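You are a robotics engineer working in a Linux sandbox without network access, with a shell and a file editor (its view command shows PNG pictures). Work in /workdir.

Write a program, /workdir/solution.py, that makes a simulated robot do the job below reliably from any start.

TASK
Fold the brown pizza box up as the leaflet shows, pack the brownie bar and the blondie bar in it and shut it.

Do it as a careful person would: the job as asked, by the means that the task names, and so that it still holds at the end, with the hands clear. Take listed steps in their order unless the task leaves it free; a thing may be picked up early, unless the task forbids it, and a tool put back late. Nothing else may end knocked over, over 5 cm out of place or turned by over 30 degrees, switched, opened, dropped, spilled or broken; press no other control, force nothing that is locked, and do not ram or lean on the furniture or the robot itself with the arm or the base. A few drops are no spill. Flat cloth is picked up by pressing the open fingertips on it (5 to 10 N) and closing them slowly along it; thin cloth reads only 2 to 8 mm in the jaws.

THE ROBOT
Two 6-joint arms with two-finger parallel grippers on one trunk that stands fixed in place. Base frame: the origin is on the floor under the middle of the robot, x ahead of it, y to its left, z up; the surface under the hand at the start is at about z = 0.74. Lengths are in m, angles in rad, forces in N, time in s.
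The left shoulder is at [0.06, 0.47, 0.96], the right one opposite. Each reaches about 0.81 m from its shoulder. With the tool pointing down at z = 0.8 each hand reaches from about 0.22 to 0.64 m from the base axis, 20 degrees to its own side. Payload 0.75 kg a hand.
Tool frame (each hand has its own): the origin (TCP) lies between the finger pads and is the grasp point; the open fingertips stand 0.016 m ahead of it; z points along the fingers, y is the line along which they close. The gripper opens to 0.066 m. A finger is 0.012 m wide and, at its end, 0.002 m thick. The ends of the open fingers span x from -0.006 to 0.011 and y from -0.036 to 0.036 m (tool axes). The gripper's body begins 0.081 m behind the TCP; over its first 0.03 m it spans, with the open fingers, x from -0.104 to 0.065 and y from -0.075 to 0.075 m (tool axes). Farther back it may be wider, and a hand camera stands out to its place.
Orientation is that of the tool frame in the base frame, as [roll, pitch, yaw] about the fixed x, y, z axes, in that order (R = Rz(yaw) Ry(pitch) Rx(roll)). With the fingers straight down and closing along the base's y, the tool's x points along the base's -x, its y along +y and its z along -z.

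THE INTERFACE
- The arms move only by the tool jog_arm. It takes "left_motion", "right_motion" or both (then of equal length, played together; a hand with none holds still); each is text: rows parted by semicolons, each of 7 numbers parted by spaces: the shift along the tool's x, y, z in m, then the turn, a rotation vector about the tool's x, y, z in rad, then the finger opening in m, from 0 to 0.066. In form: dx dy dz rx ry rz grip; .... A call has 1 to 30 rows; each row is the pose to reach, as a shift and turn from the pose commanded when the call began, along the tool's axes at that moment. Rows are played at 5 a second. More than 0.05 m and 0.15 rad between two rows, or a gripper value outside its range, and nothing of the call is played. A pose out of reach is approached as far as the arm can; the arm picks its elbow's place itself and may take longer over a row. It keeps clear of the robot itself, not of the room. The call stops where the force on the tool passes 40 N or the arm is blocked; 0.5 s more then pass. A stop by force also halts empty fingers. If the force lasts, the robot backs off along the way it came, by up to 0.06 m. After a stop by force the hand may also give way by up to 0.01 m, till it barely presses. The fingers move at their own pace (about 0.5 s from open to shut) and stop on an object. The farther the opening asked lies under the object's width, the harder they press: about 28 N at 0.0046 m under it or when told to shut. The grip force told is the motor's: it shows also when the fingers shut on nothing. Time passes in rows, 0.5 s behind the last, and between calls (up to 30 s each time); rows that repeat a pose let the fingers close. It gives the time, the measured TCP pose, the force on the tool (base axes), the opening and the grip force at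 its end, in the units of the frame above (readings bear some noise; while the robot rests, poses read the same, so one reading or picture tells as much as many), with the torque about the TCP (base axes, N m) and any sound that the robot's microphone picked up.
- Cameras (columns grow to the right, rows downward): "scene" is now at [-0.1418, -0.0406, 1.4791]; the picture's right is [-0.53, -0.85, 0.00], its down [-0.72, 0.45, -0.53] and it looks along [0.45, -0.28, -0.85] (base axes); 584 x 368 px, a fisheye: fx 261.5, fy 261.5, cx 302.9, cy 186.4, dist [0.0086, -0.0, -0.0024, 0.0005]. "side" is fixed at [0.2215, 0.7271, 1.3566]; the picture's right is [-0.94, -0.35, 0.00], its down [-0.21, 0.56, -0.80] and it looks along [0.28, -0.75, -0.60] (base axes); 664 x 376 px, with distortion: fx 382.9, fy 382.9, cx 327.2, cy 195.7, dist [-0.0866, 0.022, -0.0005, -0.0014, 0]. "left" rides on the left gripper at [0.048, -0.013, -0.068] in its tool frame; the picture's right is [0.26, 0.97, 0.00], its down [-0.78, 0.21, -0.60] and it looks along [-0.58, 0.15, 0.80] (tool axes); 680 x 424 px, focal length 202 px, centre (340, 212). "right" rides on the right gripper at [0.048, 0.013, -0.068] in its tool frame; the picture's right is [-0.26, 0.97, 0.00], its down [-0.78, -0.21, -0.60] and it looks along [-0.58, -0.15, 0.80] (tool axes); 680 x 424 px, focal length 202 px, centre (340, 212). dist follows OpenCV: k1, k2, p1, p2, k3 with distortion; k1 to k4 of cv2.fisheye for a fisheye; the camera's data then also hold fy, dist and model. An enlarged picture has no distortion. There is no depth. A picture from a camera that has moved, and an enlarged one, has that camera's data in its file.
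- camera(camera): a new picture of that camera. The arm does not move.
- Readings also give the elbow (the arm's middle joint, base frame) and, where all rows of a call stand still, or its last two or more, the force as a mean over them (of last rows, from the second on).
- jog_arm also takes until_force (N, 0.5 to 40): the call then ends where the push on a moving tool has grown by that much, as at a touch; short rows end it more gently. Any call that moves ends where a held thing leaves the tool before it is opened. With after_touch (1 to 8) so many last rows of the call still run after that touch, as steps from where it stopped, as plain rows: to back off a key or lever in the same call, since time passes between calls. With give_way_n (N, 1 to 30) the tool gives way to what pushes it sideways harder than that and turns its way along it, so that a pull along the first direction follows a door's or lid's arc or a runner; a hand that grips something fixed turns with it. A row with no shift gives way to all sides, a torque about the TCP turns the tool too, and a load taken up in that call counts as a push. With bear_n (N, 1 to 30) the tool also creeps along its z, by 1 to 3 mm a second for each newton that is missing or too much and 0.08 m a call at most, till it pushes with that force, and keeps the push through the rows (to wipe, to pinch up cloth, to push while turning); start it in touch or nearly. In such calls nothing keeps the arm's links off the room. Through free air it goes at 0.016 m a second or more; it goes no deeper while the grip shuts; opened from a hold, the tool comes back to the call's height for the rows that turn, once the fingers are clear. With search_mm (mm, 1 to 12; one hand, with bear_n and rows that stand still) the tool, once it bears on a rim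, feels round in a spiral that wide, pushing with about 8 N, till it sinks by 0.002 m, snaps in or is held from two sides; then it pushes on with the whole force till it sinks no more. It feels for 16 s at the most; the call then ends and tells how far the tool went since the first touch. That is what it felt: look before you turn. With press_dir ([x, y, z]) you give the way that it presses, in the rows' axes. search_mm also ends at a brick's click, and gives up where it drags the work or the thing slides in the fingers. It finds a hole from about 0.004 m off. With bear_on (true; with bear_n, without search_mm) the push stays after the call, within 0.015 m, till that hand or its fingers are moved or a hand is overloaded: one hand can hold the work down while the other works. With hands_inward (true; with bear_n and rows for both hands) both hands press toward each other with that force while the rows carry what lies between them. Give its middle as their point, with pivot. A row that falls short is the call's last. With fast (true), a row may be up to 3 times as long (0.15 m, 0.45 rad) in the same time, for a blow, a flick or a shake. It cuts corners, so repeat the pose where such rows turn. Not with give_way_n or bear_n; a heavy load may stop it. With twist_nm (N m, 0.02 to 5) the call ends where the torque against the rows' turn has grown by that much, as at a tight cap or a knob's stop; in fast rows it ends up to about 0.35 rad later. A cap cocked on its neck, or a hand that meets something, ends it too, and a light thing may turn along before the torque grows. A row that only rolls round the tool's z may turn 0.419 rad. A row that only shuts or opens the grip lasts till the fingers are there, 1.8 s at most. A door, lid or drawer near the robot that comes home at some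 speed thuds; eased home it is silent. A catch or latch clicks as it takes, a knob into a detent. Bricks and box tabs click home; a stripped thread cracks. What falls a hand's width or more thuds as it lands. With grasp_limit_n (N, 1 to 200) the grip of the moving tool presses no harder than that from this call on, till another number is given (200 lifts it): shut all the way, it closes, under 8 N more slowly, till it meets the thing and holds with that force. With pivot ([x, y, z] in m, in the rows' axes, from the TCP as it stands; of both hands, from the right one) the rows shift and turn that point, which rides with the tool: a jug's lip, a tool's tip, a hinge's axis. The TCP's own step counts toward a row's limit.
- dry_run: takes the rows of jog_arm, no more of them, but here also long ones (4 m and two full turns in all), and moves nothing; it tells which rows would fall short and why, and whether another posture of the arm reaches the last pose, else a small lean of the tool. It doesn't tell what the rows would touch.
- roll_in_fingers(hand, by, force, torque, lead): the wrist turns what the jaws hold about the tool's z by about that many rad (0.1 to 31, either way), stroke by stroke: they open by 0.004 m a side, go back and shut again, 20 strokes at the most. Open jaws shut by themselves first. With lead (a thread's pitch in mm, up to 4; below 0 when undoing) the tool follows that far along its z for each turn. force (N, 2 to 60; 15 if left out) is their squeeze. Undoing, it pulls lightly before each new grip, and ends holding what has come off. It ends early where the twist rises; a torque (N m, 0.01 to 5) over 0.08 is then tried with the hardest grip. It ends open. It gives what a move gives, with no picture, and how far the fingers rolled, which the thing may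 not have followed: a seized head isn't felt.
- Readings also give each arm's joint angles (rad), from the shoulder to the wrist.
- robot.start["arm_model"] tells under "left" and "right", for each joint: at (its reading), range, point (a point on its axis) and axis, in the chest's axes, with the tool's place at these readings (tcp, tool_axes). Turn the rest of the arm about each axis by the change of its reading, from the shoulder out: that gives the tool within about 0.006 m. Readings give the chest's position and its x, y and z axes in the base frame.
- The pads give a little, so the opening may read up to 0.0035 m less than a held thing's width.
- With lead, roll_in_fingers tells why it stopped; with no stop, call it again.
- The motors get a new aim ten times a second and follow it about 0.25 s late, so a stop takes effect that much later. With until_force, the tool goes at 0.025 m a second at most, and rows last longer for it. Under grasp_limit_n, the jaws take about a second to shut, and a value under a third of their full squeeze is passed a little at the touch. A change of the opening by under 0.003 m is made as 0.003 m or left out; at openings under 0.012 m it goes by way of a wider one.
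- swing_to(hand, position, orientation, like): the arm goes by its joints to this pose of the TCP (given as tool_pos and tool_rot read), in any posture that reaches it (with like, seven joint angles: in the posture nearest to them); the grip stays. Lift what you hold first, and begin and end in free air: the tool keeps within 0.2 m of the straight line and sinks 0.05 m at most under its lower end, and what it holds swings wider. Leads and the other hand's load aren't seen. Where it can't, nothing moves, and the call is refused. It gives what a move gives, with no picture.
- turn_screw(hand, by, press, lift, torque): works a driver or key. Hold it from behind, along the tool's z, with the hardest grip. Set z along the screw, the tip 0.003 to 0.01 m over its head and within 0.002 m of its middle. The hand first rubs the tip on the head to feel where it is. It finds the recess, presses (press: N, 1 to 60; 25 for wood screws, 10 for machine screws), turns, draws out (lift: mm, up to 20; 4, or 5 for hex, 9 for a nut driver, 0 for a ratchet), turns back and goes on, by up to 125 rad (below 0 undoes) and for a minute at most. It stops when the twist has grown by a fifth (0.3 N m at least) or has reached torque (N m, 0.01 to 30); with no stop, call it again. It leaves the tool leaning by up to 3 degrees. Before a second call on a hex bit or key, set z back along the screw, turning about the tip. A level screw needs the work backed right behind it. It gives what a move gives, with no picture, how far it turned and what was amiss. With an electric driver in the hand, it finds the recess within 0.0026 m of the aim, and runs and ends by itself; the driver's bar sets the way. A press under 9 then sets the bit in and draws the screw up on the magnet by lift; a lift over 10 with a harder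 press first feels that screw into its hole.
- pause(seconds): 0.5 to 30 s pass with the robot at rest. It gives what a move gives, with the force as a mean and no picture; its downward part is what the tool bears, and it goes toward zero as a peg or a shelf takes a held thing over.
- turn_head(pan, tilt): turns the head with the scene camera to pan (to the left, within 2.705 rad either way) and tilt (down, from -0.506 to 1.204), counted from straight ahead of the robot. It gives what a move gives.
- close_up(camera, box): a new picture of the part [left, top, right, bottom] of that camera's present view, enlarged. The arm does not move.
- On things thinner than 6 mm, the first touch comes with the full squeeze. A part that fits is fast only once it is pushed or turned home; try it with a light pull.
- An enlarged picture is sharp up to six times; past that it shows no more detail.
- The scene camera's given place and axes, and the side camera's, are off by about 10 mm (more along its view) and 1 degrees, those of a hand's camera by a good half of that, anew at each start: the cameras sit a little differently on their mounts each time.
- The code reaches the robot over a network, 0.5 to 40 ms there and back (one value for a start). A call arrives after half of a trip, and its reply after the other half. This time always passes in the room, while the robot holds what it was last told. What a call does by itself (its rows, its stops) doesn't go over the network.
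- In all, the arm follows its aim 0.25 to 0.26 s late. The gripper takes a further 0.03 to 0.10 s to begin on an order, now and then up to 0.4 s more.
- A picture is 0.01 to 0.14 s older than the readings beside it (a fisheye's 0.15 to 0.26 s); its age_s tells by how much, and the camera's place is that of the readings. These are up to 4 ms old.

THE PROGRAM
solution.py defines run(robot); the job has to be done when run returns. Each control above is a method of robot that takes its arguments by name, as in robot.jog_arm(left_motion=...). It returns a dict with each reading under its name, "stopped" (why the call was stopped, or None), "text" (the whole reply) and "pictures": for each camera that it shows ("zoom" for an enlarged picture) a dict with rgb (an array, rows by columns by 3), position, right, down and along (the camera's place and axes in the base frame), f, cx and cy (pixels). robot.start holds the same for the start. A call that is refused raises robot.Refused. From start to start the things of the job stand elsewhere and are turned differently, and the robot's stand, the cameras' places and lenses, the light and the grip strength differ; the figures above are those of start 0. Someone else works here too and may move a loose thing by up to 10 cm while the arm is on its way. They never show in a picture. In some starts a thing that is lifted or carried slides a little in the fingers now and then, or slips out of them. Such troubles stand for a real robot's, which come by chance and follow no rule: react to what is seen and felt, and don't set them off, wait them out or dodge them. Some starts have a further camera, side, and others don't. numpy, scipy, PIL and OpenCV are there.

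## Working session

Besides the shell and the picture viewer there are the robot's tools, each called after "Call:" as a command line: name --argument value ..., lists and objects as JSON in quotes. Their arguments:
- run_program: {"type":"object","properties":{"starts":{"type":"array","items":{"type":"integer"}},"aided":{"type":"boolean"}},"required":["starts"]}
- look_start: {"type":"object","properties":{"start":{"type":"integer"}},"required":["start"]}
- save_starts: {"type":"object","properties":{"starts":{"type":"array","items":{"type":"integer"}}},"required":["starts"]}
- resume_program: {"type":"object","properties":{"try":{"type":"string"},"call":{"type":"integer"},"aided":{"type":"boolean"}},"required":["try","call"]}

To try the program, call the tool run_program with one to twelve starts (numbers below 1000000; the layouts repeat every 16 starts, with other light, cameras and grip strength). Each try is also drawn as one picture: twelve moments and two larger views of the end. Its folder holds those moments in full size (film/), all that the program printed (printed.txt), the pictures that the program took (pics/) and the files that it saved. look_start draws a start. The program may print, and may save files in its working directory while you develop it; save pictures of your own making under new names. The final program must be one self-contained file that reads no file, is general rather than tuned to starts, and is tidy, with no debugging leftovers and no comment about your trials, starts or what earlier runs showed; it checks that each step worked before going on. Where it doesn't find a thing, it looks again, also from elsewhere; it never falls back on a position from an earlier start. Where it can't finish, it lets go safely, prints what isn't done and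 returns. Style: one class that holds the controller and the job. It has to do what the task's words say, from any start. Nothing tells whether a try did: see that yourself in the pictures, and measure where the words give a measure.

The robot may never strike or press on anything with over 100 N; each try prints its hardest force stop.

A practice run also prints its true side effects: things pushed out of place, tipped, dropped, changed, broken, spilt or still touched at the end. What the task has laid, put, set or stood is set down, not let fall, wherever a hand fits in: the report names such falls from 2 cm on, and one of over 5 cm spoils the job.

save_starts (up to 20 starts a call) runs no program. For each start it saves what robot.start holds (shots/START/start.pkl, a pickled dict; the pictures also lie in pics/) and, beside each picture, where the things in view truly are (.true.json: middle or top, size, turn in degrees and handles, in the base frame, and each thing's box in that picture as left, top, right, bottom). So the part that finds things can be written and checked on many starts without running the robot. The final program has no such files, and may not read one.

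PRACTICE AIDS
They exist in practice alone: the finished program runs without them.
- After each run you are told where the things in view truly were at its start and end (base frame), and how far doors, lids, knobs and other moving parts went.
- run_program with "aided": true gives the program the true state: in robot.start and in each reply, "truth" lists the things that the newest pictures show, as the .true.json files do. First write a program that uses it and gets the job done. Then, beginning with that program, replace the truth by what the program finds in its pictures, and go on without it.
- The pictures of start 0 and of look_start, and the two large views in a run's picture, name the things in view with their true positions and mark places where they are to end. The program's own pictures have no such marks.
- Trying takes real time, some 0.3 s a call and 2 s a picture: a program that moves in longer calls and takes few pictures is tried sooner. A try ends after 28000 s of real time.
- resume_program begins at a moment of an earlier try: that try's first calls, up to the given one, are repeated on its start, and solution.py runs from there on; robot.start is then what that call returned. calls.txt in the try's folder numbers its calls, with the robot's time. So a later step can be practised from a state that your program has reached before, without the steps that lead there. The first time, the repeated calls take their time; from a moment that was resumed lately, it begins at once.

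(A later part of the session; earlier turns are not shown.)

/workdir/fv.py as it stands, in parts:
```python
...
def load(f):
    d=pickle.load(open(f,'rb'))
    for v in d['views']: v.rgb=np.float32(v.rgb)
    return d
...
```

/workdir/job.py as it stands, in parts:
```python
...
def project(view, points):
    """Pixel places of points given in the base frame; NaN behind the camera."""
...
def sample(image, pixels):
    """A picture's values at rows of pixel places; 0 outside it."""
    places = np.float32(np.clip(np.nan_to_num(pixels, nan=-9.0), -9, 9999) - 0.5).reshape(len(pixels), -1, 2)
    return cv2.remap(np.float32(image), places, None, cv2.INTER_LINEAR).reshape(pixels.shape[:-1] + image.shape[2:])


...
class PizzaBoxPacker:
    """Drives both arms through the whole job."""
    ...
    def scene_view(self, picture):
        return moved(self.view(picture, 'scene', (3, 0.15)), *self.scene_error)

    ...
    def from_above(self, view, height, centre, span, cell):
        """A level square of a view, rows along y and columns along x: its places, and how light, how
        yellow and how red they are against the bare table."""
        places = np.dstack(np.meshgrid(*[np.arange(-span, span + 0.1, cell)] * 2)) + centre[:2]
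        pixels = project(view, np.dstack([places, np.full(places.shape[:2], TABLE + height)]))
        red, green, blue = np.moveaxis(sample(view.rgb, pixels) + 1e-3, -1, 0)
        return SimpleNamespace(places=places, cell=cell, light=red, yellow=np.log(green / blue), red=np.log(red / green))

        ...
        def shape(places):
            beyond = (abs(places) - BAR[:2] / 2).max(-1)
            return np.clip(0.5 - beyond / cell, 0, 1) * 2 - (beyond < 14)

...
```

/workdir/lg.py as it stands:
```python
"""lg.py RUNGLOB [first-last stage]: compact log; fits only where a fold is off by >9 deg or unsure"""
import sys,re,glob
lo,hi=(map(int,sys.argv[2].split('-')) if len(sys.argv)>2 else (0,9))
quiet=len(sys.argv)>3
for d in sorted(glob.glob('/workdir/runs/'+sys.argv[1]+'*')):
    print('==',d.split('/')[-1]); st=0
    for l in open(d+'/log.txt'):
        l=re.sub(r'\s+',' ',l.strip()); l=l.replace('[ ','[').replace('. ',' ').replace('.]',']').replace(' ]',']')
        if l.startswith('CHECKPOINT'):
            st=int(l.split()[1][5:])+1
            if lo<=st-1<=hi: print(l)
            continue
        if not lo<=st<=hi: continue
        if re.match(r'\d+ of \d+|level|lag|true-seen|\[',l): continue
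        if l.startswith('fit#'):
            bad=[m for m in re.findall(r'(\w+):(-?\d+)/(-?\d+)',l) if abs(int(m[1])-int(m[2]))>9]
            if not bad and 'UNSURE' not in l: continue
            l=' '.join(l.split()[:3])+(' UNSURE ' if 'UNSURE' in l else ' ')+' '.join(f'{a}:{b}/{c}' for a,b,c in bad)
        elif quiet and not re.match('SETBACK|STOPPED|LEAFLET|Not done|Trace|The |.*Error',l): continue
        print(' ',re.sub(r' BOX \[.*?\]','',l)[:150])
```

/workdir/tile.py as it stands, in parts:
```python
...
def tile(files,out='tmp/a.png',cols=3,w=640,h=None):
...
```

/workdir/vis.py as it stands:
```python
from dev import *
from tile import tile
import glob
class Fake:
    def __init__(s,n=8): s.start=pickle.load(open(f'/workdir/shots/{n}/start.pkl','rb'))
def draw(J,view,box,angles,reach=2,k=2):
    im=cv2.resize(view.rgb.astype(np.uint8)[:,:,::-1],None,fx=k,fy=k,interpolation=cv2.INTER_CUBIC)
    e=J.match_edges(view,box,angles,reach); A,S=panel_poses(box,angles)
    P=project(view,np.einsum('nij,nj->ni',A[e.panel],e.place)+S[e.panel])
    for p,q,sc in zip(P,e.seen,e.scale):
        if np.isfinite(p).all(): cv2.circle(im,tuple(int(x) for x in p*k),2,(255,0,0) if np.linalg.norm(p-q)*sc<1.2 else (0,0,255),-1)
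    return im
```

Call:
run_program --starts '[24,25,30,19,28,22,29,16]' --aided true

```text
start 24: the program ran to its end; ended at 801 s after 364 calls; force stops 0; side effects: none; picture: runs/052_start24/film.png
truly, at the start (base frame, m): brown pizza box middle [0.431, 0.024, 0.741], turned 6.0 degrees; brownie bar middle [0.35, -0.322, 0.75], turned 3.0 degrees; brown pizza box inside top [0.431, 0.025, 0.742], turned 6.0 degrees; blondie bar middle [0.568, -0.339, 0.75], turned 27.0 degrees; brown pizza box left side middle [0.314, 0.012, 0.741], turned to 0.0 degrees (shut 90.0, open 0.0); brown pizza box left back ear middle [0.303, 0.132, 0.741], turned to 0.0 degrees (shut 90.0, open 0.0); brown pizza box back wall middle [0.419, 0.144, 0.741], turned to -0.0 degrees (shut 90.0, open 0.0); brown pizza box left front ear middle [0.327, -0.109, 0.741], turned to -0.0 degrees (shut 90.0, open 0.0); brown pizza box front wall middle [0.443, -0.096, 0.741], turned to -0.0 degrees (shut 90.0, open 0.0); brown pizza box wall top middle [0.445, -0.125, 0.741], turned to -0.0 degrees (shut 90.0, open 0.0); brown pizza box right side middle [0.548, 0.035, 0.741], turned to 0.0 degrees (shut 90.0, open 0.0); brown pizza box inner wall middle [0.448, -0.153, 0.741], turned to -0.0 degrees (shut 90.0, open 0.0); brown pizza box right back ear middle [0.536, 0.154, 0.741], turned to 0.0 degrees (shut 90.0, open 0.0); brown pizza box left lid wing middle [0.3, 0.254, 0.741], turned to 0.0 degrees (shut 90.0, open 0.0); brown pizza box lid middle [0.408, 0.26, 0.741], turned to 0.0 degrees (shut 90.0, open 0.0); brown pizza box right front ear middle [0.559, -0.086, 0.741], turned to -0.0 degrees (shut 90.0, open 0.0)
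truly, at the end (base frame, m): brown pizza box middle [0.412, -0.044, 0.741], turned 8.0 degrees; brownie bar middle [0.429, -0.066, 0.752], turned 9.0 degrees; brown pizza box inside top [0.412, -0.043, 0.742], turned 8.0 degrees; blondie bar middle [0.413, -0.003, 0.752], turned 8.0 degrees; brown pizza box wall top middle [0.425, -0.136, 0.793], turned to 87.8 degrees (shut 90.0, open 0.0); brown pizza box left front ear middle [0.364, -0.145, 0.767], turned to 89.6 degrees (shut 90.0, open 0.0); brown pizza box front wall middle [0.425, -0.138, 0.767], turned to 89.5 degrees (shut 90.0, open 0.0); brown pizza box inner wall middle [0.425, -0.133, 0.768], turned to 91.4 degrees (shut 90.0, open 0.0); brown pizza box lid flap middle [0.424, -0.13, 0.769], turned to 86.9 degrees (shut 90.0, open 0.0); brown pizza box right front ear middle [0.486, -0.127, 0.767], turned to 89.6 degrees (shut 90.0, open 0.0); brown pizza box left lid wing middle [0.326, -0.055, 0.771], turned to 91.0 degrees (shut 90.0, open 0.0); brown pizza box left side middle [0.322, -0.057, 0.767], turned to 89.4 degrees (shut 90.0, open 0.0); brown pizza box lid middle [0.411, -0.039, 0.792], turned to 93.0 degrees (shut 90.0, open 0.0); brown pizza box back wall middle [0.399, 0.05, 0.767], turned to 87.7 degrees (shut 90.0, open 0.0); brown pizza box left back ear middle [0.336, 0.038, 0.767], turned to 89.5 degrees (shut 90.0, open 0.0); brown pizza box right lid wing middle [0.498, -0.03, 0.771], turned to 90.9 degrees (shut 90.0, open 0.0)
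truly, parts that move: brown pizza box left side turns from 90 (shut) to 0 (open) degrees: 0 at the start, 0 to 142.6 on the way, 89.4 at the end; brown pizza box left back ear turns from 90 (shut) to 0 (open) degrees: 0 at the start, -6.5 to 148.5 on the way, 89.5 at the end; brown pizza box back wall turns from 90 (shut) to 0 (open) degrees: -0 at the start, -1.3 to 90.5 on the way, 87.7 at the end; brown pizza box left front ear turns from 90 (shut) to 0 (open) degrees: -0 at the start, -6.2 to 134.3 on the way, 89.6 at the end; brown pizza box front wall turns from 90 (shut) to 0 (open) degrees: -0 at the start, -0.1 to 92.5 on the way, 89.5 at the end; brown pizza box wall top turns from 90 (shut) to 0 (open) degrees: -0 at the start, -0 to 92.1 on the way, 87.8 at the end; brown pizza box right side turns from 90 (shut) to 0 (open) degrees: 0 at the start, 0 to 141.3 on the way, 89.6 at the end; brown pizza box inner wall turns from 90 (shut) to 0 (open) degrees: -0 at the start, -0 to 125.5 on the way, 91.4 at the end
0 setbacks

start 25: the program ran to its end; ended at 898 s after 419 calls; force stops 0; side effects: none; picture: runs/052_start25/film.png
truly, at the start (base frame, m): brown pizza box middle [0.344, 0.151, 0.741], turned 25.0 degrees; brownie bar middle [0.497, -0.1, 0.75], turned 44.0 degrees; brown pizza box inside top [0.343, 0.152, 0.742], turned 25.0 degrees; blondie bar middle [0.635, 0.196, 0.75], turned 5.0 degrees; brown pizza box back wall middle [0.292, 0.26, 0.741], turned to -0.0 degrees (shut 90.0, open 0.0); brown pizza box left front ear middle [0.29, -0.009, 0.741], turned to -0.0 degrees (shut 90.0, open 0.0); brown pizza box inner wall middle [0.419, -0.009, 0.741], turned to -0.0 degrees (shut 90.0, open 0.0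); brown pizza box wall top middle [0.407, 0.016, 0.741], turned to -0.0 degrees (shut 90.0, open 0.0); brown pizza box right back ear middle [0.398, 0.309, 0.741], turned to 0.0 degrees (shut 90.0, open 0.0); brown pizza box front wall middle [0.395, 0.042, 0.741], turned to -0.0 degrees (shut 90.0, open 0.0); brown pizza box right side middle [0.45, 0.201, 0.741], turned to 0.0 degrees (shut 90.0, open 0.0); brown pizza box left back ear middle [0.187, 0.21, 0.741], turned to 0.0 degrees (shut 90.0, open 0.0); brown pizza box left side middle [0.238, 0.101, 0.741], turned to 0.0 degrees (shut 90.0, open 0.0); brown pizza box lid middle [0.243, 0.366, 0.741], turned to 0.0 degrees (shut 90.0, open 0.0); brown pizza box right lid wing middle [0.339, 0.416, 0.741], turned to 0.0 degrees (shut 90.0, open 0.0); brown pizza box right front ear middle [0.501, 0.091, 0.741], turned to -0.0 degrees (shut 90.0, open 0.0)
truly, at the end (base frame, m): brown pizza box middle [0.411, -0.042, 0.741], turned 9.0 degrees; brownie bar middle [0.428, -0.069, 0.752], turned 13.0 degrees; brown pizza box inside top [0.411, -0.04, 0.742], turned 9.0 degrees; blondie bar middle [0.413, 0.001, 0.752], turned 9.0 degrees; brown pizza box wall top middle [0.426, -0.133, 0.793], turned to 86.8 degrees (shut 90.0, open 0.0); brown pizza box left front ear middle [0.364, -0.142, 0.767], turned to 89.6 degrees (shut 90.0, open 0.0); leaflet middle [0.412, 0.591, 0.873], turned -46.0 degrees; brown pizza box front wall middle [0.426, -0.135, 0.767], turned to 89.5 degrees (shut 90.0, open 0.0); brown pizza box inner wall middle [0.425, -0.13, 0.768], turned to 92.4 degrees (shut 90.0, open 0.0); brown pizza box lid flap middle [0.425, -0.128, 0.768], turned to 89.0 degrees (shut 90.0, open 0.0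); brown pizza box right front ear middle [0.487, -0.124, 0.767], turned to 89.6 degrees (shut 90.0, open 0.0); brown pizza box left lid wing middle [0.325, -0.055, 0.771], turned to 91.3 degrees (shut 90.0, open 0.0); brown pizza box left side middle [0.321, -0.055, 0.767], turned to 89.4 degrees (shut 90.0, open 0.0); brown pizza box lid middle [0.411, -0.038, 0.792], turned to 91.2 degrees (shut 90.0, open 0.0); brown pizza box back wall middle [0.397, 0.052, 0.767], turned to 89.7 degrees (shut 90.0, open 0.0); brown pizza box left back ear middle [0.335, 0.04, 0.767], turned to 89.6 degrees (shut 90.0, open 0.0)
truly, parts that move: brown pizza box back wall turns from 90 (shut) to 0 (open) degrees: -0 at the start, -0.3 to 90.5 on the way, 89.7 at the end; brown pizza box left front ear turns from 90 (shut) to 0 (open) degrees: -0 at the start, -9 to 135.2 on the way, 89.6 at the end; brown pizza box inner wall turns from 90 (shut) to 0 (open) degrees: -0 at the start, -0 to 126.5 on the way, 92.4 at the end; brown pizza box wall top turns from 90 (shut) to 0 (open) degrees: -0 at the start, -1 to 90.1 on the way, 86.8 at the end; brown pizza box right back ear turns from 90 (shut) to 0 (open) degrees: 0 at the start, -5.2 to 152.5 on the way, 89.6 at the end; brown pizza box front wall turns from 90 (shut) to 0 (open) degrees: -0 at the start, -0.2 to 93.5 on the way, 89.5 at the end; brown pizza box right side turns from 90 (shut) to 0 (open) degrees: 0 at the start, 0 to 140.3 on the way, 89.3 at the end; brown pizza box left back ear turns from 90 (shut) to 0 (open) degrees: 0 at the start, -8.9 to 149.3 on the way, 89.6 at the end
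0 setbacks

start 30: the program ran to its end; ended at 67 s after 75 calls; force stops 0; side effects: none; picture: runs/052_start30/film.png
truly, at the start (base frame, m): brown pizza box middle [0.31, 0.174, 0.741], turned 39.0 degrees; brownie bar middle [0.471, -0.059, 0.75], turned 56.0 degrees; brown pizza box inside top [0.31, 0.175, 0.742], turned 39.0 degrees; blondie bar middle [0.6, 0.16, 0.75], turned 66.0 degrees; brown pizza box left front ear middle [0.297, 0.006, 0.741], turned to -0.0 degrees (shut 90.0, open 0.0); brown pizza box inner wall middle [0.423, 0.037, 0.741], turned to -0.0 degrees (shut 90.0, open 0.0); brown pizza box wall top middle [0.405, 0.058, 0.741], turned to -0.0 degrees (shut 90.0, open 0.0); brown pizza box front wall middle [0.387, 0.08, 0.741], turned to -0.0 degrees (shut 90.0, open 0.0); brown pizza box right back ear middle [0.325, 0.341, 0.741], turned to 0.0 degrees (shut 90.0, open 0.0); brown pizza box right side middle [0.401, 0.248, 0.741], turned to 0.0 degrees (shut 90.0, open 0.0); leaflet middle [0.569, 0.463, 0.873], turned -43.0 degrees; brown pizza box left side middle [0.22, 0.1, 0.741], turned to 0.0 degrees (shut 90.0, open 0.0); brown pizza box back wall middle [0.234, 0.267, 0.741], turned to -0.0 degrees (shut 90.0, open 0.0); brown pizza box right lid wing middle [0.241, 0.429, 0.741], turned to 0.0 degrees (shut 90.0, open 0.0); brown pizza box right front ear middle [0.478, 0.154, 0.741], turned to -0.0 degrees (shut 90.0, open 0.0); brown pizza box lid middle [0.16, 0.358, 0.741], turned to 0.0 degrees (shut 90.0, open 0.0)
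truly, at the end (base frame, m): brown pizza box middle [0.31, 0.174, 0.741], turned 39.0 degrees; brownie bar middle [0.471, -0.059, 0.75], turned 56.0 degrees; brown pizza box inside top [0.31, 0.175, 0.742], turned 39.0 degrees; blondie bar middle [0.6, 0.16, 0.75], turned 66.0 degrees; brown pizza box right back ear middle [0.325, 0.341, 0.741], turned to 0.0 degrees (shut 90.0, open 0.0); brown pizza box back wall middle [0.234, 0.267, 0.741], turned to -0.0 degrees (shut 90.0, open 0.0); brown pizza box right side middle [0.401, 0.248, 0.741], turned to 0.0 degrees (shut 90.0, open 0.0); brown pizza box right lid wing middle [0.241, 0.429, 0.741], turned to 0.0 degrees (shut 90.0, open 0.0); brown pizza box lid middle [0.16, 0.358, 0.741], turned to 0.0 degrees (shut 90.0, open 0.0); leaflet middle [0.569, 0.463, 0.873], turned -43.0 degrees; brown pizza box left back ear middle [0.144, 0.193, 0.741], turned to 0.0 degrees (shut 90.0, open 0.0); brown pizza box right front ear middle [0.478, 0.154, 0.741], turned to -0.0 degrees (shut 90.0, open 0.0); brown pizza box left lid wing middle [0.074, 0.292, 0.741], turned to 0.0 degrees (shut 90.0, open 0.0); brown pizza box left side middle [0.22, 0.1, 0.741], turned to 0.0 degrees (shut 90.0, open 0.0); brown pizza box front wall middle [0.387, 0.08, 0.741], turned to -0.0 degrees (shut 90.0, open 0.0); brown pizza box lid flap middle [0.088, 0.445, 0.741], turned to 0.0 degrees (shut 90.0, open 0.0)
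truly, parts that move: brown pizza box left front ear turns from 90 (shut) to 0 (open) degrees: -0 at the start, -0 to -0 on the way, -0 at the end; brown pizza box inner wall turns from 90 (shut) to 0 (open) degrees: -0 at the start, -0 to -0 on the way, -0 at the end; brown pizza box wall top turns from 90 (shut) to 0 (open) degrees: -0 at the start, -0 to -0 on the way, -0 at the end; brown pizza box front wall turns from 90 (shut) to 0 (open) degrees: -0 at the start, -0 to -0 on the way, -0 at the end; brown pizza box right back ear turns from 90 (shut) to 0 (open) degrees: 0 at the start, 0 to 0 on the way, 0 at the end; brown pizza box right side turns from 90 (shut) to 0 (open) degrees: 0 at the start, 0 to 0 on the way, 0 at the end; brown pizza box left side turns from 90 (shut) to 0 (open) degrees: 0 at the start, 0 to 0 on the way, 0 at the end; brown pizza box back wall turns from 90 (shut) to 0 (open) degrees: -0 at the start, -0 to -0 on the way, -0 at the end
5 setbacks Not done (the box is nowhere to be seen): finding the box, raising the side walls, folding the front ears in, locking the front wall, folding the back ears in, raising the back wall, folding the wings and the flap in, packing the bars, shutting the lid

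start 19: the program ran to its end; ended at 67 s after 75 calls; force stops 0; side effects: none; picture: runs/052_start19/film.png
truly, at the start (base frame, m): brown pizza box middle [0.314, 0.155, 0.741], turned 40.0 degrees; brownie bar middle [0.482, -0.091, 0.75], turned 43.0 degrees; brown pizza box inside top [0.313, 0.156, 0.742], turned 40.0 degrees; blondie bar middle [0.623, -0.092, 0.75], turned 31.0 degrees; brown pizza box inner wall middle [0.428, 0.019, 0.741], turned to -0.0 degrees (shut 90.0, open 0.0); brown pizza box left front ear middle [0.303, -0.013, 0.741], turned to -0.0 degrees (shut 90.0, open 0.0); brown pizza box wall top middle [0.41, 0.041, 0.741], turned to -0.0 degrees (shut 90.0, open 0.0); brown pizza box front wall middle [0.392, 0.063, 0.741], turned to -0.0 degrees (shut 90.0, open 0.0); brown pizza box left side middle [0.224, 0.08, 0.741], turned to 0.0 degrees (shut 90.0, open 0.0); brown pizza box right side middle [0.404, 0.23, 0.741], turned to 0.0 degrees (shut 90.0, open 0.0); brown pizza box back wall middle [0.236, 0.248, 0.741], turned to -0.0 degrees (shut 90.0, open 0.0); brown pizza box right front ear middle [0.482, 0.137, 0.741], turned to -0.0 degrees (shut 90.0, open 0.0); brown pizza box left back ear middle [0.147, 0.172, 0.741], turned to 0.0 degrees (shut 90.0, open 0.0); brown pizza box right back ear middle [0.326, 0.322, 0.741], turned to 0.0 degrees (shut 90.0, open 0.0); brown pizza box lid middle [0.161, 0.337, 0.741], turned to 0.0 degrees (shut 90.0, open 0.0); brown pizza box right lid wing middle [0.242, 0.41, 0.741], turned to 0.0 degrees (shut 90.0, open 0.0)
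truly, at the end (base frame, m): brown pizza box middle [0.314, 0.155, 0.741], turned 40.0 degrees; brownie bar middle [0.482, -0.091, 0.75], turned 43.0 degrees; brown pizza box inside top [0.313, 0.156, 0.742], turned 40.0 degrees; blondie bar middle [0.623, -0.092, 0.75], turned 31.0 degrees; brown pizza box right back ear middle [0.326, 0.322, 0.741], turned to 0.0 degrees (shut 90.0, open 0.0); brown pizza box right lid wing middle [0.242, 0.41, 0.741], turned to 0.0 degrees (shut 90.0, open 0.0); brown pizza box back wall middle [0.236, 0.248, 0.741], turned to -0.0 degrees (shut 90.0, open 0.0); brown pizza box right side middle [0.404, 0.23, 0.741], turned to 0.0 degrees (shut 90.0, open 0.0); brown pizza box lid middle [0.161, 0.337, 0.741], turned to 0.0 degrees (shut 90.0, open 0.0); leaflet middle [0.553, 0.503, 0.873], turned -55.0 degrees; brown pizza box left back ear middle [0.147, 0.172, 0.741], turned to 0.0 degrees (shut 90.0, open 0.0); brown pizza box right front ear middle [0.482, 0.137, 0.741], turned to -0.0 degrees (shut 90.0, open 0.0); brown pizza box lid flap middle [0.089, 0.424, 0.741], turned to 0.0 degrees (shut 90.0, open 0.0); brown pizza box left side middle [0.224, 0.08, 0.741], turned to 0.0 degrees (shut 90.0, open 0.0); brown pizza box front wall middle [0.392, 0.063, 0.741], turned to -0.0 degrees (shut 90.0, open 0.0); brown pizza box wall top middle [0.41, 0.041, 0.741], turned to -0.0 degrees (shut 90.0, open 0.0)
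truly, parts that move: brown pizza box inner wall turns from 90 (shut) to 0 (open) degrees: -0 at the start, -0 to -0 on the way, -0 at the end; brown pizza box left front ear turns from 90 (shut) to 0 (open) degrees: -0 at the start, -0 to -0 on the way, -0 at the end; brown pizza box wall top turns from 90 (shut) to 0 (open) degrees: -0 at the start, -0 to -0 on the way, -0 at the end; brown pizza box front wall turns from 90 (shut) to 0 (open) degrees: -0 at the start, -0 to -0 on the way, -0 at the end; brown pizza box left side turns from 90 (shut) to 0 (open) degrees: 0 at the start, 0 to 0 on the way, 0 at the end; brown pizza box right side turns from 90 (shut) to 0 (open) degrees: 0 at the start, 0 to 0 on the way, 0 at the end; brown pizza box back wall turns from 90 (shut) to 0 (open) degrees: -0 at the start, -0 to -0 on the way, -0 at the end; brown pizza box right front ear turns from 90 (shut) to 0 (open) degrees: -0 at the start, -0 to -0 on the way, -0 at the end
5 setbacks Not done (the box is nowhere to be seen): finding the box, raising the side walls, folding the front ears in, locking the front wall, folding the back ears in, raising the back wall, folding the wings and the flap in, packing the bars, shutting the lid

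start 28: the program ran to its end; ended at 864 s after 398 calls; force stops 0; side effects: none; picture: runs/052_start28/film.png
truly, at the start (base frame, m): brown pizza box middle [0.38, 0.007, 0.741], turned 20.0 degrees; brownie bar middle [0.341, -0.297, 0.75], turned 18.0 degrees; brown pizza box inside top [0.379, 0.008, 0.742], turned 20.0 degrees; blondie bar middle [0.564, -0.325, 0.75], turned -41.0 degrees; brown pizza box back wall middle [0.339, 0.12, 0.741], turned to -0.0 degrees (shut 90.0, open 0.0); brown pizza box left side middle [0.269, -0.033, 0.741], turned to 0.0 degrees (shut 90.0, open 0.0); brown pizza box left back ear middle [0.229, 0.08, 0.741], turned to 0.0 degrees (shut 90.0, open 0.0); brown pizza box right side middle [0.49, 0.046, 0.741], turned to 0.0 degrees (shut 90.0, open 0.0); brown pizza box front wall middle [0.42, -0.107, 0.741], turned to -0.0 degrees (shut 90.0, open 0.0); brown pizza box right back ear middle [0.449, 0.159, 0.741], turned to 0.0 degrees (shut 90.0, open 0.0); brown pizza box left front ear middle [0.311, -0.147, 0.741], turned to -0.0 degrees (shut 90.0, open 0.0); brown pizza box wall top middle [0.43, -0.134, 0.741], turned to -0.0 degrees (shut 90.0, open 0.0); brown pizza box right front ear middle [0.53, -0.068, 0.741], turned to -0.0 degrees (shut 90.0, open 0.0); brown pizza box inner wall middle [0.439, -0.16, 0.741], turned to -0.0 degrees (shut 90.0, open 0.0); brown pizza box lid middle [0.3, 0.23, 0.741], turned to 0.0 degrees (shut 90.0, open 0.0); brown pizza box left lid wing middle [0.196, 0.198, 0.741], turned to 0.0 degrees (shut 90.0, open 0.0)
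truly, at the end (base frame, m): brown pizza box middle [0.411, -0.04, 0.741], turned 9.0 degrees; brownie bar middle [0.426, -0.06, 0.752], turned 9.0 degrees; brown pizza box inside top [0.411, -0.038, 0.742], turned 9.0 degrees; blondie bar middle [0.416, 0.005, 0.752], turned 9.0 degrees; brown pizza box wall top middle [0.425, -0.131, 0.793], turned to 87.1 degrees (shut 90.0, open 0.0); brown pizza box left front ear middle [0.364, -0.141, 0.767], turned to 89.6 degrees (shut 90.0, open 0.0); brown pizza box front wall middle [0.426, -0.133, 0.767], turned to 89.5 degrees (shut 90.0, open 0.0); brown pizza box inner wall middle [0.425, -0.128, 0.768], turned to 92.1 degrees (shut 90.0, open 0.0); brown pizza box lid flap middle [0.424, -0.126, 0.768], turned to 89.6 degrees (shut 90.0, open 0.0); brown pizza box left lid wing middle [0.325, -0.053, 0.771], turned to 90.8 degrees (shut 90.0, open 0.0); brown pizza box left side middle [0.321, -0.054, 0.767], turned to 89.3 degrees (shut 90.0, open 0.0); brown pizza box lid middle [0.41, -0.036, 0.792], turned to 90.7 degrees (shut 90.0, open 0.0); brown pizza box back wall middle [0.396, 0.054, 0.767], turned to 90.1 degrees (shut 90.0, open 0.0); brown pizza box left back ear middle [0.334, 0.042, 0.767], turned to 89.7 degrees (shut 90.0, open 0.0); brown pizza box right back ear middle [0.459, 0.061, 0.767], turned to 89.7 degrees (shut 90.0, open 0.0); brown pizza box right lid wing middle [0.497, -0.026, 0.771], turned to 91.6 degrees (shut 90.0, open 0.0)
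truly, parts that move: brown pizza box back wall turns from 90 (shut) to 0 (open) degrees: -0 at the start, -0.7 to 90.5 on the way, 90.1 at the end; brown pizza box left side turns from 90 (shut) to 0 (open) degrees: 0 at the start, 0 to 142.7 on the way, 89.3 at the end; brown pizza box left back ear turns from 90 (shut) to 0 (open) degrees: 0 at the start, -10.2 to 149.1 on the way, 89.7 at the end; brown pizza box right side turns from 90 (shut) to 0 (open) degrees: 0 at the start, 0 to 145.5 on the way, 89.2 at the end; brown pizza box front wall turns from 90 (shut) to 0 (open) degrees: -0 at the start, -0.1 to 90.5 on the way, 89.5 at the end; brown pizza box right back ear turns from 90 (shut) to 0 (open) degrees: 0 at the start, -16.8 to 151.3 on the way, 89.7 at the end; brown pizza box left front ear turns from 90 (shut) to 0 (open) degrees: -0 at the start, -10.2 to 134.3 on the way, 89.6 at the end; brown pizza box wall top turns from 90 (shut) to 0 (open) degrees: -0 at the start, -1.5 to 91.4 on the way, 87.1 at the end
0 setbacks

start 22: the program ran to its end; ended at 791 s after 365 calls; force stops 0; side effects: none; picture: runs/052_start22/film.png
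truly, at the start (base frame, m): brown pizza box middle [0.323, 0.017, 0.741], turned -20.0 degrees; brownie bar middle [0.306, -0.319, 0.75], turned 12.0 degrees; brown pizza box inside top [0.324, 0.019, 0.742], turned -20.0 degrees; blondie bar middle [0.463, -0.345, 0.75], turned 21.0 degrees; brown pizza box right side middle [0.433, -0.023, 0.741], turned to 0.0 degrees (shut 90.0, open 0.0); brown pizza box back wall middle [0.365, 0.131, 0.741], turned to -0.0 degrees (shut 90.0, open 0.0); brown pizza box front wall middle [0.281, -0.096, 0.741], turned to -0.0 degrees (shut 90.0, open 0.0); brown pizza box right back ear middle [0.474, 0.089, 0.741], turned to 0.0 degrees (shut 90.0, open 0.0); brown pizza box left side middle [0.213, 0.058, 0.741], turned to 0.0 degrees (shut 90.0, open 0.0); brown pizza box right front ear middle [0.39, -0.137, 0.741], turned to -0.0 degrees (shut 90.0, open 0.0); brown pizza box wall top middle [0.271, -0.122, 0.741], turned to -0.0 degrees (shut 90.0, open 0.0); brown pizza box left back ear middle [0.255, 0.171, 0.741], turned to 0.0 degrees (shut 90.0, open 0.0); brown pizza box inner wall middle [0.262, -0.149, 0.741], turned to -0.0 degrees (shut 90.0, open 0.0); brown pizza box lid middle [0.406, 0.24, 0.741], turned to 0.0 degrees (shut 90.0, open 0.0); brown pizza box right lid wing middle [0.509, 0.206, 0.741], turned to 0.0 degrees (shut 90.0, open 0.0); brown pizza box left lid wing middle [0.306, 0.282, 0.741], turned to 0.0 degrees (shut 90.0, open 0.0)
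truly, at the end (base frame, m): brown pizza box middle [0.401, -0.048, 0.741], turned 11.0 degrees; brownie bar middle [0.411, -0.071, 0.752], turned 12.0 degrees; brown pizza box inside top [0.401, -0.047, 0.742], turned 11.0 degrees; blondie bar middle [0.393, -0.007, 0.752], turned 11.0 degrees; brown pizza box wall top middle [0.418, -0.139, 0.793], turned to 86.2 degrees (shut 90.0, open 0.0); brown pizza box front wall middle [0.419, -0.141, 0.767], turned to 89.5 degrees (shut 90.0, open 0.0); brown pizza box inner wall middle [0.418, -0.136, 0.768], turned to 92.9 degrees (shut 90.0, open 0.0); brown pizza box lid flap middle [0.417, -0.134, 0.769], turned to 89.9 degrees (shut 90.0, open 0.0); brown pizza box right front ear middle [0.479, -0.128, 0.767], turned to 89.6 degrees (shut 90.0, open 0.0); brown pizza box left lid wing middle [0.315, -0.065, 0.771], turned to 90.5 degrees (shut 90.0, open 0.0); brown pizza box left side middle [0.311, -0.065, 0.767], turned to 89.3 degrees (shut 90.0, open 0.0); brown pizza box lid middle [0.401, -0.045, 0.792], turned to 90.4 degrees (shut 90.0, open 0.0); brown pizza box back wall middle [0.384, 0.045, 0.767], turned to 90.3 degrees (shut 90.0, open 0.0); brown pizza box left back ear middle [0.322, 0.031, 0.767], turned to 89.8 degrees (shut 90.0, open 0.0); brown pizza box right back ear middle [0.447, 0.054, 0.767], turned to 89.8 degrees (shut 90.0, open 0.0); brown pizza box right lid wing middle [0.487, -0.032, 0.771], turned to 90.5 degrees (shut 90.0, open 0.0)
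truly, parts that move: brown pizza box right side turns from 90 (shut) to 0 (open) degrees: 0 at the start, 0 to 143.3 on the way, 89.2 at the end; brown pizza box back wall turns from 90 (shut) to 0 (open) degrees: -0 at the start, -1.7 to 90.5 on the way, 90.3 at the end; brown pizza box front wall turns from 90 (shut) to 0 (open) degrees: -0 at the start, -0.2 to 92.4 on the way, 89.5 at the end; brown pizza box right back ear turns from 90 (shut) to 0 (open) degrees: 0 at the start, -11.3 to 151.4 on the way, 89.8 at the end; brown pizza box left side turns from 90 (shut) to 0 (open) degrees: 0 at the start, 0 to 143 on the way, 89.3 at the end; brown pizza box right front ear turns from 90 (shut) to 0 (open) degrees: -0 at the start, -11.3 to 135.1 on the way, 89.6 at the end; brown pizza box wall top turns from 90 (shut) to 0 (open) degrees: -0 at the start, -0 to 90.4 on the way, 86.2 at the end; brown pizza box left back ear turns from 90 (shut) to 0 (open) degrees: 0 at the start, -11 to 148.5 on the way, 89.8 at the end
0 setbacks

start 29: the program ran to its end; ended at 833 s after 384 calls; force stops 0; side effects: none; picture: runs/052_start29/film.png
truly, at the start (base frame, m): brown pizza box middle [0.4, 0.031, 0.741], turned -12.0 degrees; brownie bar middle [0.351, -0.344, 0.75], turned -17.0 degrees; brown pizza box inside top [0.401, 0.032, 0.742], turned -12.0 degrees; blondie bar middle [0.551, -0.327, 0.75], turned -21.0 degrees; brown pizza box left side middle [0.286, 0.056, 0.741], turned to 0.0 degrees (shut 90.0, open 0.0); brown pizza box front wall middle [0.375, -0.087, 0.741], turned to -0.0 degrees (shut 90.0, open 0.0); brown pizza box back wall middle [0.426, 0.149, 0.741], turned to -0.0 degrees (shut 90.0, open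 0.0); brown pizza box left front ear middle [0.261, -0.063, 0.741], turned to -0.0 degrees (shut 90.0, open 0.0); brown pizza box left back ear middle [0.312, 0.173, 0.741], turned to 0.0 degrees (shut 90.0, open 0.0); brown pizza box wall top middle [0.369, -0.115, 0.741], turned to -0.0 degrees (shut 90.0, open 0.0); brown pizza box right side middle [0.515, 0.006, 0.741], turned to 0.0 degrees (shut 90.0, open 0.0); brown pizza box inner wall middle [0.363, -0.142, 0.741], turned to -0.0 degrees (shut 90.0, open 0.0); brown pizza box right front ear middle [0.489, -0.112, 0.741], turned to -0.0 degrees (shut 90.0, open 0.0); brown pizza box right back ear middle [0.54, 0.123, 0.741], turned to 0.0 degrees (shut 90.0, open 0.0); brown pizza box lid middle [0.451, 0.263, 0.741], turned to 0.0 degrees (shut 90.0, open 0.0); brown pizza box left lid wing middle [0.346, 0.29, 0.741], turned to 0.0 degrees (shut 90.0, open 0.0)
truly, at the end (base frame, m): brown pizza box middle [0.409, -0.037, 0.741], turned 10.0 degrees; brownie bar middle [0.425, -0.058, 0.752], turned -169.0 degrees; brown pizza box inside top [0.409, -0.036, 0.742], turned 10.0 degrees; blondie bar middle [0.408, 0.004, 0.752], turned 11.0 degrees; brown pizza box left front ear middle [0.365, -0.139, 0.767], turned to 89.6 degrees (shut 90.0, open 0.0); brown pizza box wall top middle [0.426, -0.128, 0.793], turned to 87.8 degrees (shut 90.0, open 0.0); brown pizza box front wall middle [0.426, -0.131, 0.767], turned to 89.5 degrees (shut 90.0, open 0.0); brown pizza box inner wall middle [0.425, -0.126, 0.768], turned to 91.4 degrees (shut 90.0, open 0.0); brown pizza box lid flap middle [0.425, -0.122, 0.768], turned to 87.4 degrees (shut 90.0, open 0.0); brown pizza box right front ear middle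 [0.487, -0.117, 0.767], turned to 89.6 degrees (shut 90.0, open 0.0); brown pizza box left lid wing middle [0.323, -0.051, 0.771], turned to 90.9 degrees (shut 90.0, open 0.0); brown pizza box left side middle [0.319, -0.053, 0.767], turned to 89.4 degrees (shut 90.0, open 0.0); brown pizza box back wall middle [0.392, 0.057, 0.767], turned to 88.2 degrees (shut 90.0, open 0.0); brown pizza box left back ear middle [0.33, 0.042, 0.767], turned to 89.5 degrees (shut 90.0, open 0.0); brown pizza box lid middle [0.408, -0.032, 0.792], turned to 92.6 degrees (shut 90.0, open 0.0); brown pizza box right back ear middle [0.455, 0.065, 0.767], turned to 89.5 degrees (shut 90.0, open 0.0)
truly, parts that move: brown pizza box left side turns from 90 (shut) to 0 (open) degrees: 0 at the start, 0 to 144.3 on the way, 89.4 at the end; brown pizza box front wall turns from 90 (shut) to 0 (open) degrees: -0 at the start, -0.1 to 90.5 on the way, 89.5 at the end; brown pizza box back wall turns from 90 (shut) to 0 (open) degrees: -0 at the start, -0.7 to 90.5 on the way, 88.2 at the end; brown pizza box left front ear turns from 90 (shut) to 0 (open) degrees: -0 at the start, -13.5 to 134.6 on the way, 89.6 at the end; brown pizza box left back ear turns from 90 (shut) to 0 (open) degrees: 0 at the start, -13.5 to 149.2 on the way, 89.5 at the end; brown pizza box wall top turns from 90 (shut) to 0 (open) degrees: -0 at the start, -0 to 89.8 on the way, 87.8 at the end; brown pizza box right side turns from 90 (shut) to 0 (open) degrees: 0 at the start, 0 to 143 on the way, 89.3 at the end; brown pizza box inner wall turns from 90 (shut) to 0 (open) degrees: -0 at the start, -0 to 124.9 on the way, 91.4 at the end
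0 setbacks

start 16: the program ran to its end; ended at 882 s after 423 calls; force stops 0; side effects: none; picture: runs/052_start16/film.png
truly, at the start (base frame, m): brown pizza box middle [0.379, -0.023, 0.741], turned 23.0 degrees; brownie bar middle [0.297, -0.291, 0.75], turned 17.0 degrees; brown pizza box inside top [0.379, -0.022, 0.742], turned 23.0 degrees; blondie bar middle [0.534, -0.29, 0.75], turned 3.0 degrees; brown pizza box back wall middle [0.331, 0.088, 0.741], turned to -0.0 degrees (shut 90.0, open 0.0); brown pizza box left side middle [0.272, -0.069, 0.741], turned to 0.0 degrees (shut 90.0, open 0.0); brown pizza box left back ear middle [0.225, 0.041, 0.741], turned to 0.0 degrees (shut 90.0, open 0.0); brown pizza box right side middle [0.487, 0.023, 0.741], turned to 0.0 degrees (shut 90.0, open 0.0); brown pizza box right back ear middle [0.439, 0.133, 0.741], turned to 0.0 degrees (shut 90.0, open 0.0); brown pizza box front wall middle [0.427, -0.134, 0.741], turned to -0.0 degrees (shut 90.0, open 0.0); brown pizza box lid middle [0.285, 0.195, 0.741], turned to 0.0 degrees (shut 90.0, open 0.0); brown pizza box wall top middle [0.438, -0.16, 0.741], turned to -0.0 degrees (shut 90.0, open 0.0); brown pizza box left front ear middle [0.32, -0.181, 0.741], turned to -0.0 degrees (shut 90.0, open 0.0); brown pizza box right front ear middle [0.534, -0.088, 0.741], turned to -0.0 degrees (shut 90.0, open 0.0); brown pizza box left lid wing middle [0.184, 0.156, 0.741], turned to 0.0 degrees (shut 90.0, open 0.0); brown pizza box right lid wing middle [0.383, 0.242, 0.741], turned to 0.0 degrees (shut 90.0, open 0.0)
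truly, at the end (base frame, m): brown pizza box middle [0.405, -0.038, 0.741], turned 9.0 degrees; brownie bar middle [0.417, -0.068, 0.752], turned 10.0 degrees; brown pizza box inside top [0.405, -0.036, 0.742], turned 9.0 degrees; blondie bar middle [0.399, 0.002, 0.752], turned 9.0 degrees; brown pizza box wall top middle [0.42, -0.129, 0.793], turned to 86.9 degrees (shut 90.0, open 0.0); brown pizza box left front ear middle [0.359, -0.139, 0.767], turned to 89.6 degrees (shut 90.0, open 0.0); brown pizza box front wall middle [0.421, -0.131, 0.767], turned to 89.5 degrees (shut 90.0, open 0.0); brown pizza box inner wall middle [0.42, -0.126, 0.768], turned to 92.3 degrees (shut 90.0, open 0.0); brown pizza box lid flap middle [0.42, -0.124, 0.768], turned to 89.6 degrees (shut 90.0, open 0.0); brown pizza box right front ear middle [0.482, -0.119, 0.767], turned to 89.6 degrees (shut 90.0, open 0.0); brown pizza box left lid wing middle [0.32, -0.052, 0.77], turned to 91.3 degrees (shut 90.0, open 0.0); brown pizza box left side middle [0.315, -0.052, 0.767], turned to 89.2 degrees (shut 90.0, open 0.0); brown pizza box back wall middle [0.39, 0.056, 0.767], turned to 90.3 degrees (shut 90.0, open 0.0); brown pizza box lid middle [0.405, -0.034, 0.791], turned to 90.7 degrees (shut 90.0, open 0.0); brown pizza box left back ear middle [0.328, 0.043, 0.767], turned to 89.8 degrees (shut 90.0, open 0.0); brown pizza box right back ear middle [0.453, 0.064, 0.767], turned to 89.8 degrees (shut 90.0, open 0.0)
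truly, parts that move: brown pizza box back wall turns from 90 (shut) to 0 (open) degrees: -0 at the start, -0.7 to 90.5 on the way, 90.3 at the end; brown pizza box left side turns from 90 (shut) to 0 (open) degrees: 0 at the start, 0 to 142.5 on the way, 89.2 at the end; brown pizza box left back ear turns from 90 (shut) to 0 (open) degrees: 0 at the start, -9.7 to 148.9 on the way, 89.8 at the end; brown pizza box right side turns from 90 (shut) to 0 (open) degrees: 0 at the start, 0 to 143 on the way, 89.2 at the end; brown pizza box right back ear turns from 90 (shut) to 0 (open) degrees: 0 at the start, -10.8 to 151.8 on the way, 89.8 at the end; brown pizza box front wall turns from 90 (shut) to 0 (open) degrees: -0 at the start, -0.2 to 90.5 on the way, 89.5 at the end; brown pizza box lid turns from 90 (shut) to 0 (open) degrees: 0 at the start, -0.5 to 90.7 on the way, 90.7 at the end; brown pizza box wall top turns from 90 (shut) to 0 (open) degrees: -0 at the start, -0 to 91.1 on the way, 86.9 at the end
0 setbacks
```

```bash
cd /workdir && head -3 runs/052_start30/log.txt runs/052_start19/log.txt; for d in runs/05[02]_start*; do grep -m1 "^box" $d/log.txt | cut -c1-8; done | tr '\n' ' '; cat > tmp/q.py <<'EOF'
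import sys,glob,json; sys.path.insert(0,'/workdir')
from fv import *
ims=[]
for r in sys.argv[1:]:
    J=PizzaBoxPacker(Fake(0)); f=sorted(glob.glob(f'runs/{r}/pics/*_scene.png'))[1]; j=json.load(open(f[:-3]+'json')); j['rgb']=cv2.imread(f)[:,:,::-1]
    v=J.scene_view(j); top=J.from_above(v,0,WALL_WORK,500,4)
    ev=np.clip((top.yellow + top.red - 0.25) * 6, -1, 1) * (top.light > 0.38)
    rgb=sample(v.rgb,project(v,np.dstack([top.places,np.full(top.places.shape[:2],TABLE)])))
    for x in (np.uint8(np.clip(rgb*220,0,255))[:,:,::-1],cv2.cvtColor(np.uint8(ev*127+128),cv2.COLOR_GRAY2BGR)):
        ims.append(cv2.resize(np.ascontiguousarray(np.flip(x.transpose(1,0,2),(0,1))),(400,400),interpolation=cv2.INTER_NEAREST))
    ims.append(cv2.imread(f))
tile(ims,cols=3,w=500,h=400)
EOF
python3 tmp/q.py 052_start30 052_start19 050_start14
```

```text
==> runs/052_start30/log.txt <==
box 0.26 [318. 172.  40.]  BOX [-92.  166.   35.3]
box 0.27 [314. 172.  40.] 
box 0.27 [322. 172.  40.] 

==> runs/052_start19/log.txt <==
box 0.12 [318. 148.  40.]  BOX [-88.  147.   35.7]
box 0.13 [314. 140.  40.] 
box 0.12 [318. 156.  40.] 
box 0.91 box 0.64 box 0.43 box 0.92 box 0.46 box 0.74 box 0.86 box 0.70 box 0.79 box 0.12 box 0.63 box 0.96 box 0.62 box 0.75 box 0.43 box 0.26 
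```

View /workdir/tmp/a.png

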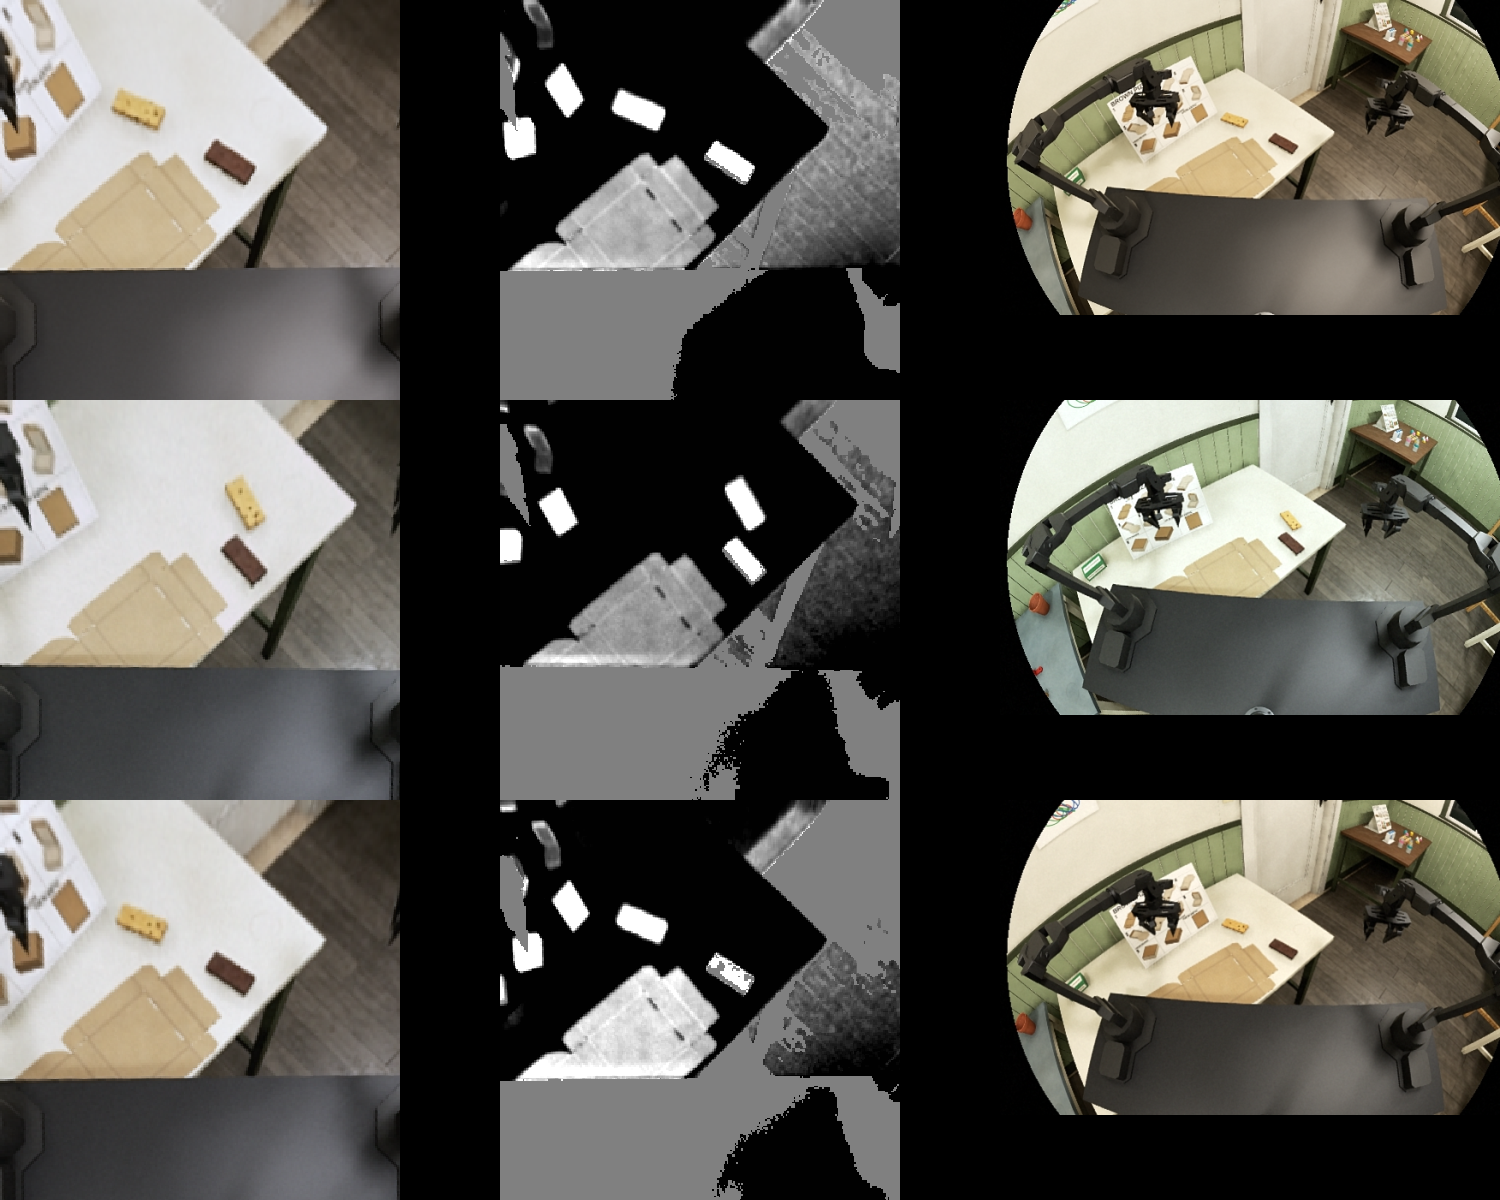

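Call:
save_starts --starts '[1003,1006,1011,1017,1019,1022,1027,1033,1038,1043,1049,1054,1059,1065,1070,1000,1002,1004,1005,1007]'

```text
shots/1003: start.pkl, pics/000_scene.true.json, pics/000_right.true.json, pics/000_left.true.json, pics/000_side.true.json
shots/1006: start.pkl, pics/000_scene.true.json, pics/000_right.true.json, pics/000_left.true.json, pics/000_side.true.json
shots/1011: start.pkl, pics/000_scene.true.json, pics/000_right.true.json, pics/000_left.true.json, pics/000_side.true.json
shots/1017: start.pkl, pics/000_scene.true.json, pics/000_right.true.json, pics/000_left.true.json, pics/000_side.true.json
shots/1019: start.pkl, pics/000_scene.true.json, pics/000_right.true.json, pics/000_left.true.json, pics/000_side.true.json
shots/1022: start.pkl, pics/000_scene.true.json, pics/000_right.true.json, pics/000_left.true.json, pics/000_side.true.json
shots/1027: start.pkl, pics/000_scene.true.json, pics/000_right.true.json, pics/000_left.true.json, pics/000_side.true.json
shots/1033: start.pkl, pics/000_scene.true.json, pics/000_right.true.json, pics/000_left.true.json, pics/000_side.true.json
shots/1038: start.pkl, pics/000_scene.true.json, pics/000_right.true.json, pics/000_left.true.json, pics/000_side.true.json
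shots/1043: start.pkl, pics/000_scene.true.json, pics/000_right.true.json, pics/000_left.true.json, pics/000_side.true.json
shots/1049: start.pkl, pics/000_scene.true.json, pics/000_right.true.json, pics/000_left.true.json, pics/000_side.true.json
shots/1054: start.pkl, pics/000_scene.true.json, pics/000_right.true.json, pics/000_left.true.json, pics/000_side.true.json
shots/1059: start.pkl, pics/000_scene.true.json, pics/000_right.true.json, pics/000_left.true.json, pics/000_side.true.json
shots/1065: start.pkl, pics/000_scene.true.json, pics/000_right.true.json, pics/000_left.true.json, pics/000_side.true.json
shots/1070: start.pkl, pics/000_scene.true.json, pics/000_right.true.json, pics/000_left.true.json, pics/000_side.true.json
shots/1000: start.pkl, pics/000_scene.true.json, pics/000_right.true.json, pics/000_left.true.json, pics/000_side.true.json
shots/1002: start.pkl, pics/000_scene.true.json, pics/000_right.true.json, pics/000_left.true.json, pics/000_side.true.json
shots/1004: start.pkl, pics/000_scene.true.json, pics/000_right.true.json, pics/000_left.true.json, pics/000_side.true.json
shots/1005: start.pkl, pics/000_scene.true.json, pics/000_right.true.json, pics/000_left.true.json, pics/000_side.true.json
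shots/1007: start.pkl, pics/000_scene.true.json, pics/000_right.true.json, pics/000_left.true.json, pics/000_side.true.json
```

```bash
cd /workdir; python3 lg.py 052 0-8 q | grep -v "CHECKPOINT stage[0-7]\|nowhere" | head -60; grep -h HIGH runs/052*/log.txt | awk '{print $3,$4}' | sort | uniq -c; grep -h firmed runs/052*/log.txt | cut -c1-70
```

```text
== 052_start16
  STOPPED 300 move_bar/pack stopped in row 10 (right hand): the held thing left the tool; the commanded pose is now th
  STOPPED 348 grip_bar/pick_bar stopped in row 4 (right hand): the held thing left the tool; the commanded pose is now the
  STOPPED 361 move_bar/pack stopped in row 6 (right hand): the held thing left the tool; the commanded pose is now the
CHECKPOINT stage8 call 418 t 874.0 cpu 47
== 052_start19
== 052_start22
CHECKPOINT stage8 call 360 t 783.3 cpu 46
== 052_start24
  fit#359 shut 275/292 flap:74/87
CHECKPOINT stage8 call 359 t 790.1 cpu 49
== 052_start25
  fit#190 pry 562/630 inner:31/20
  fit#218 lock_front 1140/1160 top:55/89 inner:104/90
CHECKPOINT stage8 call 414 t 890.5 cpu 53
== 052_start28
  fit#130 pry 599/644 top:-9/1 inner:12/-0
  fit#137 pry 622/649 inner:35/25
  STOPPED 150 roll_inner_wall/lock_front stopped in row 15 (right hand): the held thing left the tool; the commanded pose is now th
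  fit#169 lock_front 1099/1141 NFE:80/90
CHECKPOINT stage8 call 393 t 856.5 cpu 51
== 052_start29
  fit#165 lock_front 1139/1183 top:57/88 inner:115/91
CHECKPOINT stage8 call 379 t 825.8 cpu 48
== 052_start30
      1 catch/pry left
      2 catch/pry right
      1 catch/pry_lid left
      6 crease_side/raise_sides right
      5 pry/pry_side left
      5 pry/pry_side right
firmed [-0. -1.  4.] [ -0.6 -92.9  55. ]  BOX [-1.7  0.9  0.1]
firmed [-2. -1.  4.] [  1.5 -90.2  55.6] top=88 inner=92 BOX [-1.7 -9.
firmed [1. 0. 4.] [  1.2 -90.5  54.5] 
firmed [ 0. -2.  2.] [  0.  -91.2  54.5]  BOX [ 2.5 -0.7 -0.2]
firmed [0. 0. 4.] [ -0.8 -93.3  54.7]  BOX [ 4.1 -0.4 -0.2]
firmed [3. 3. 5.] [  1.1 -94.   54.1] top=90 inner=91 BOX [ 5.2 -2.5 -
```

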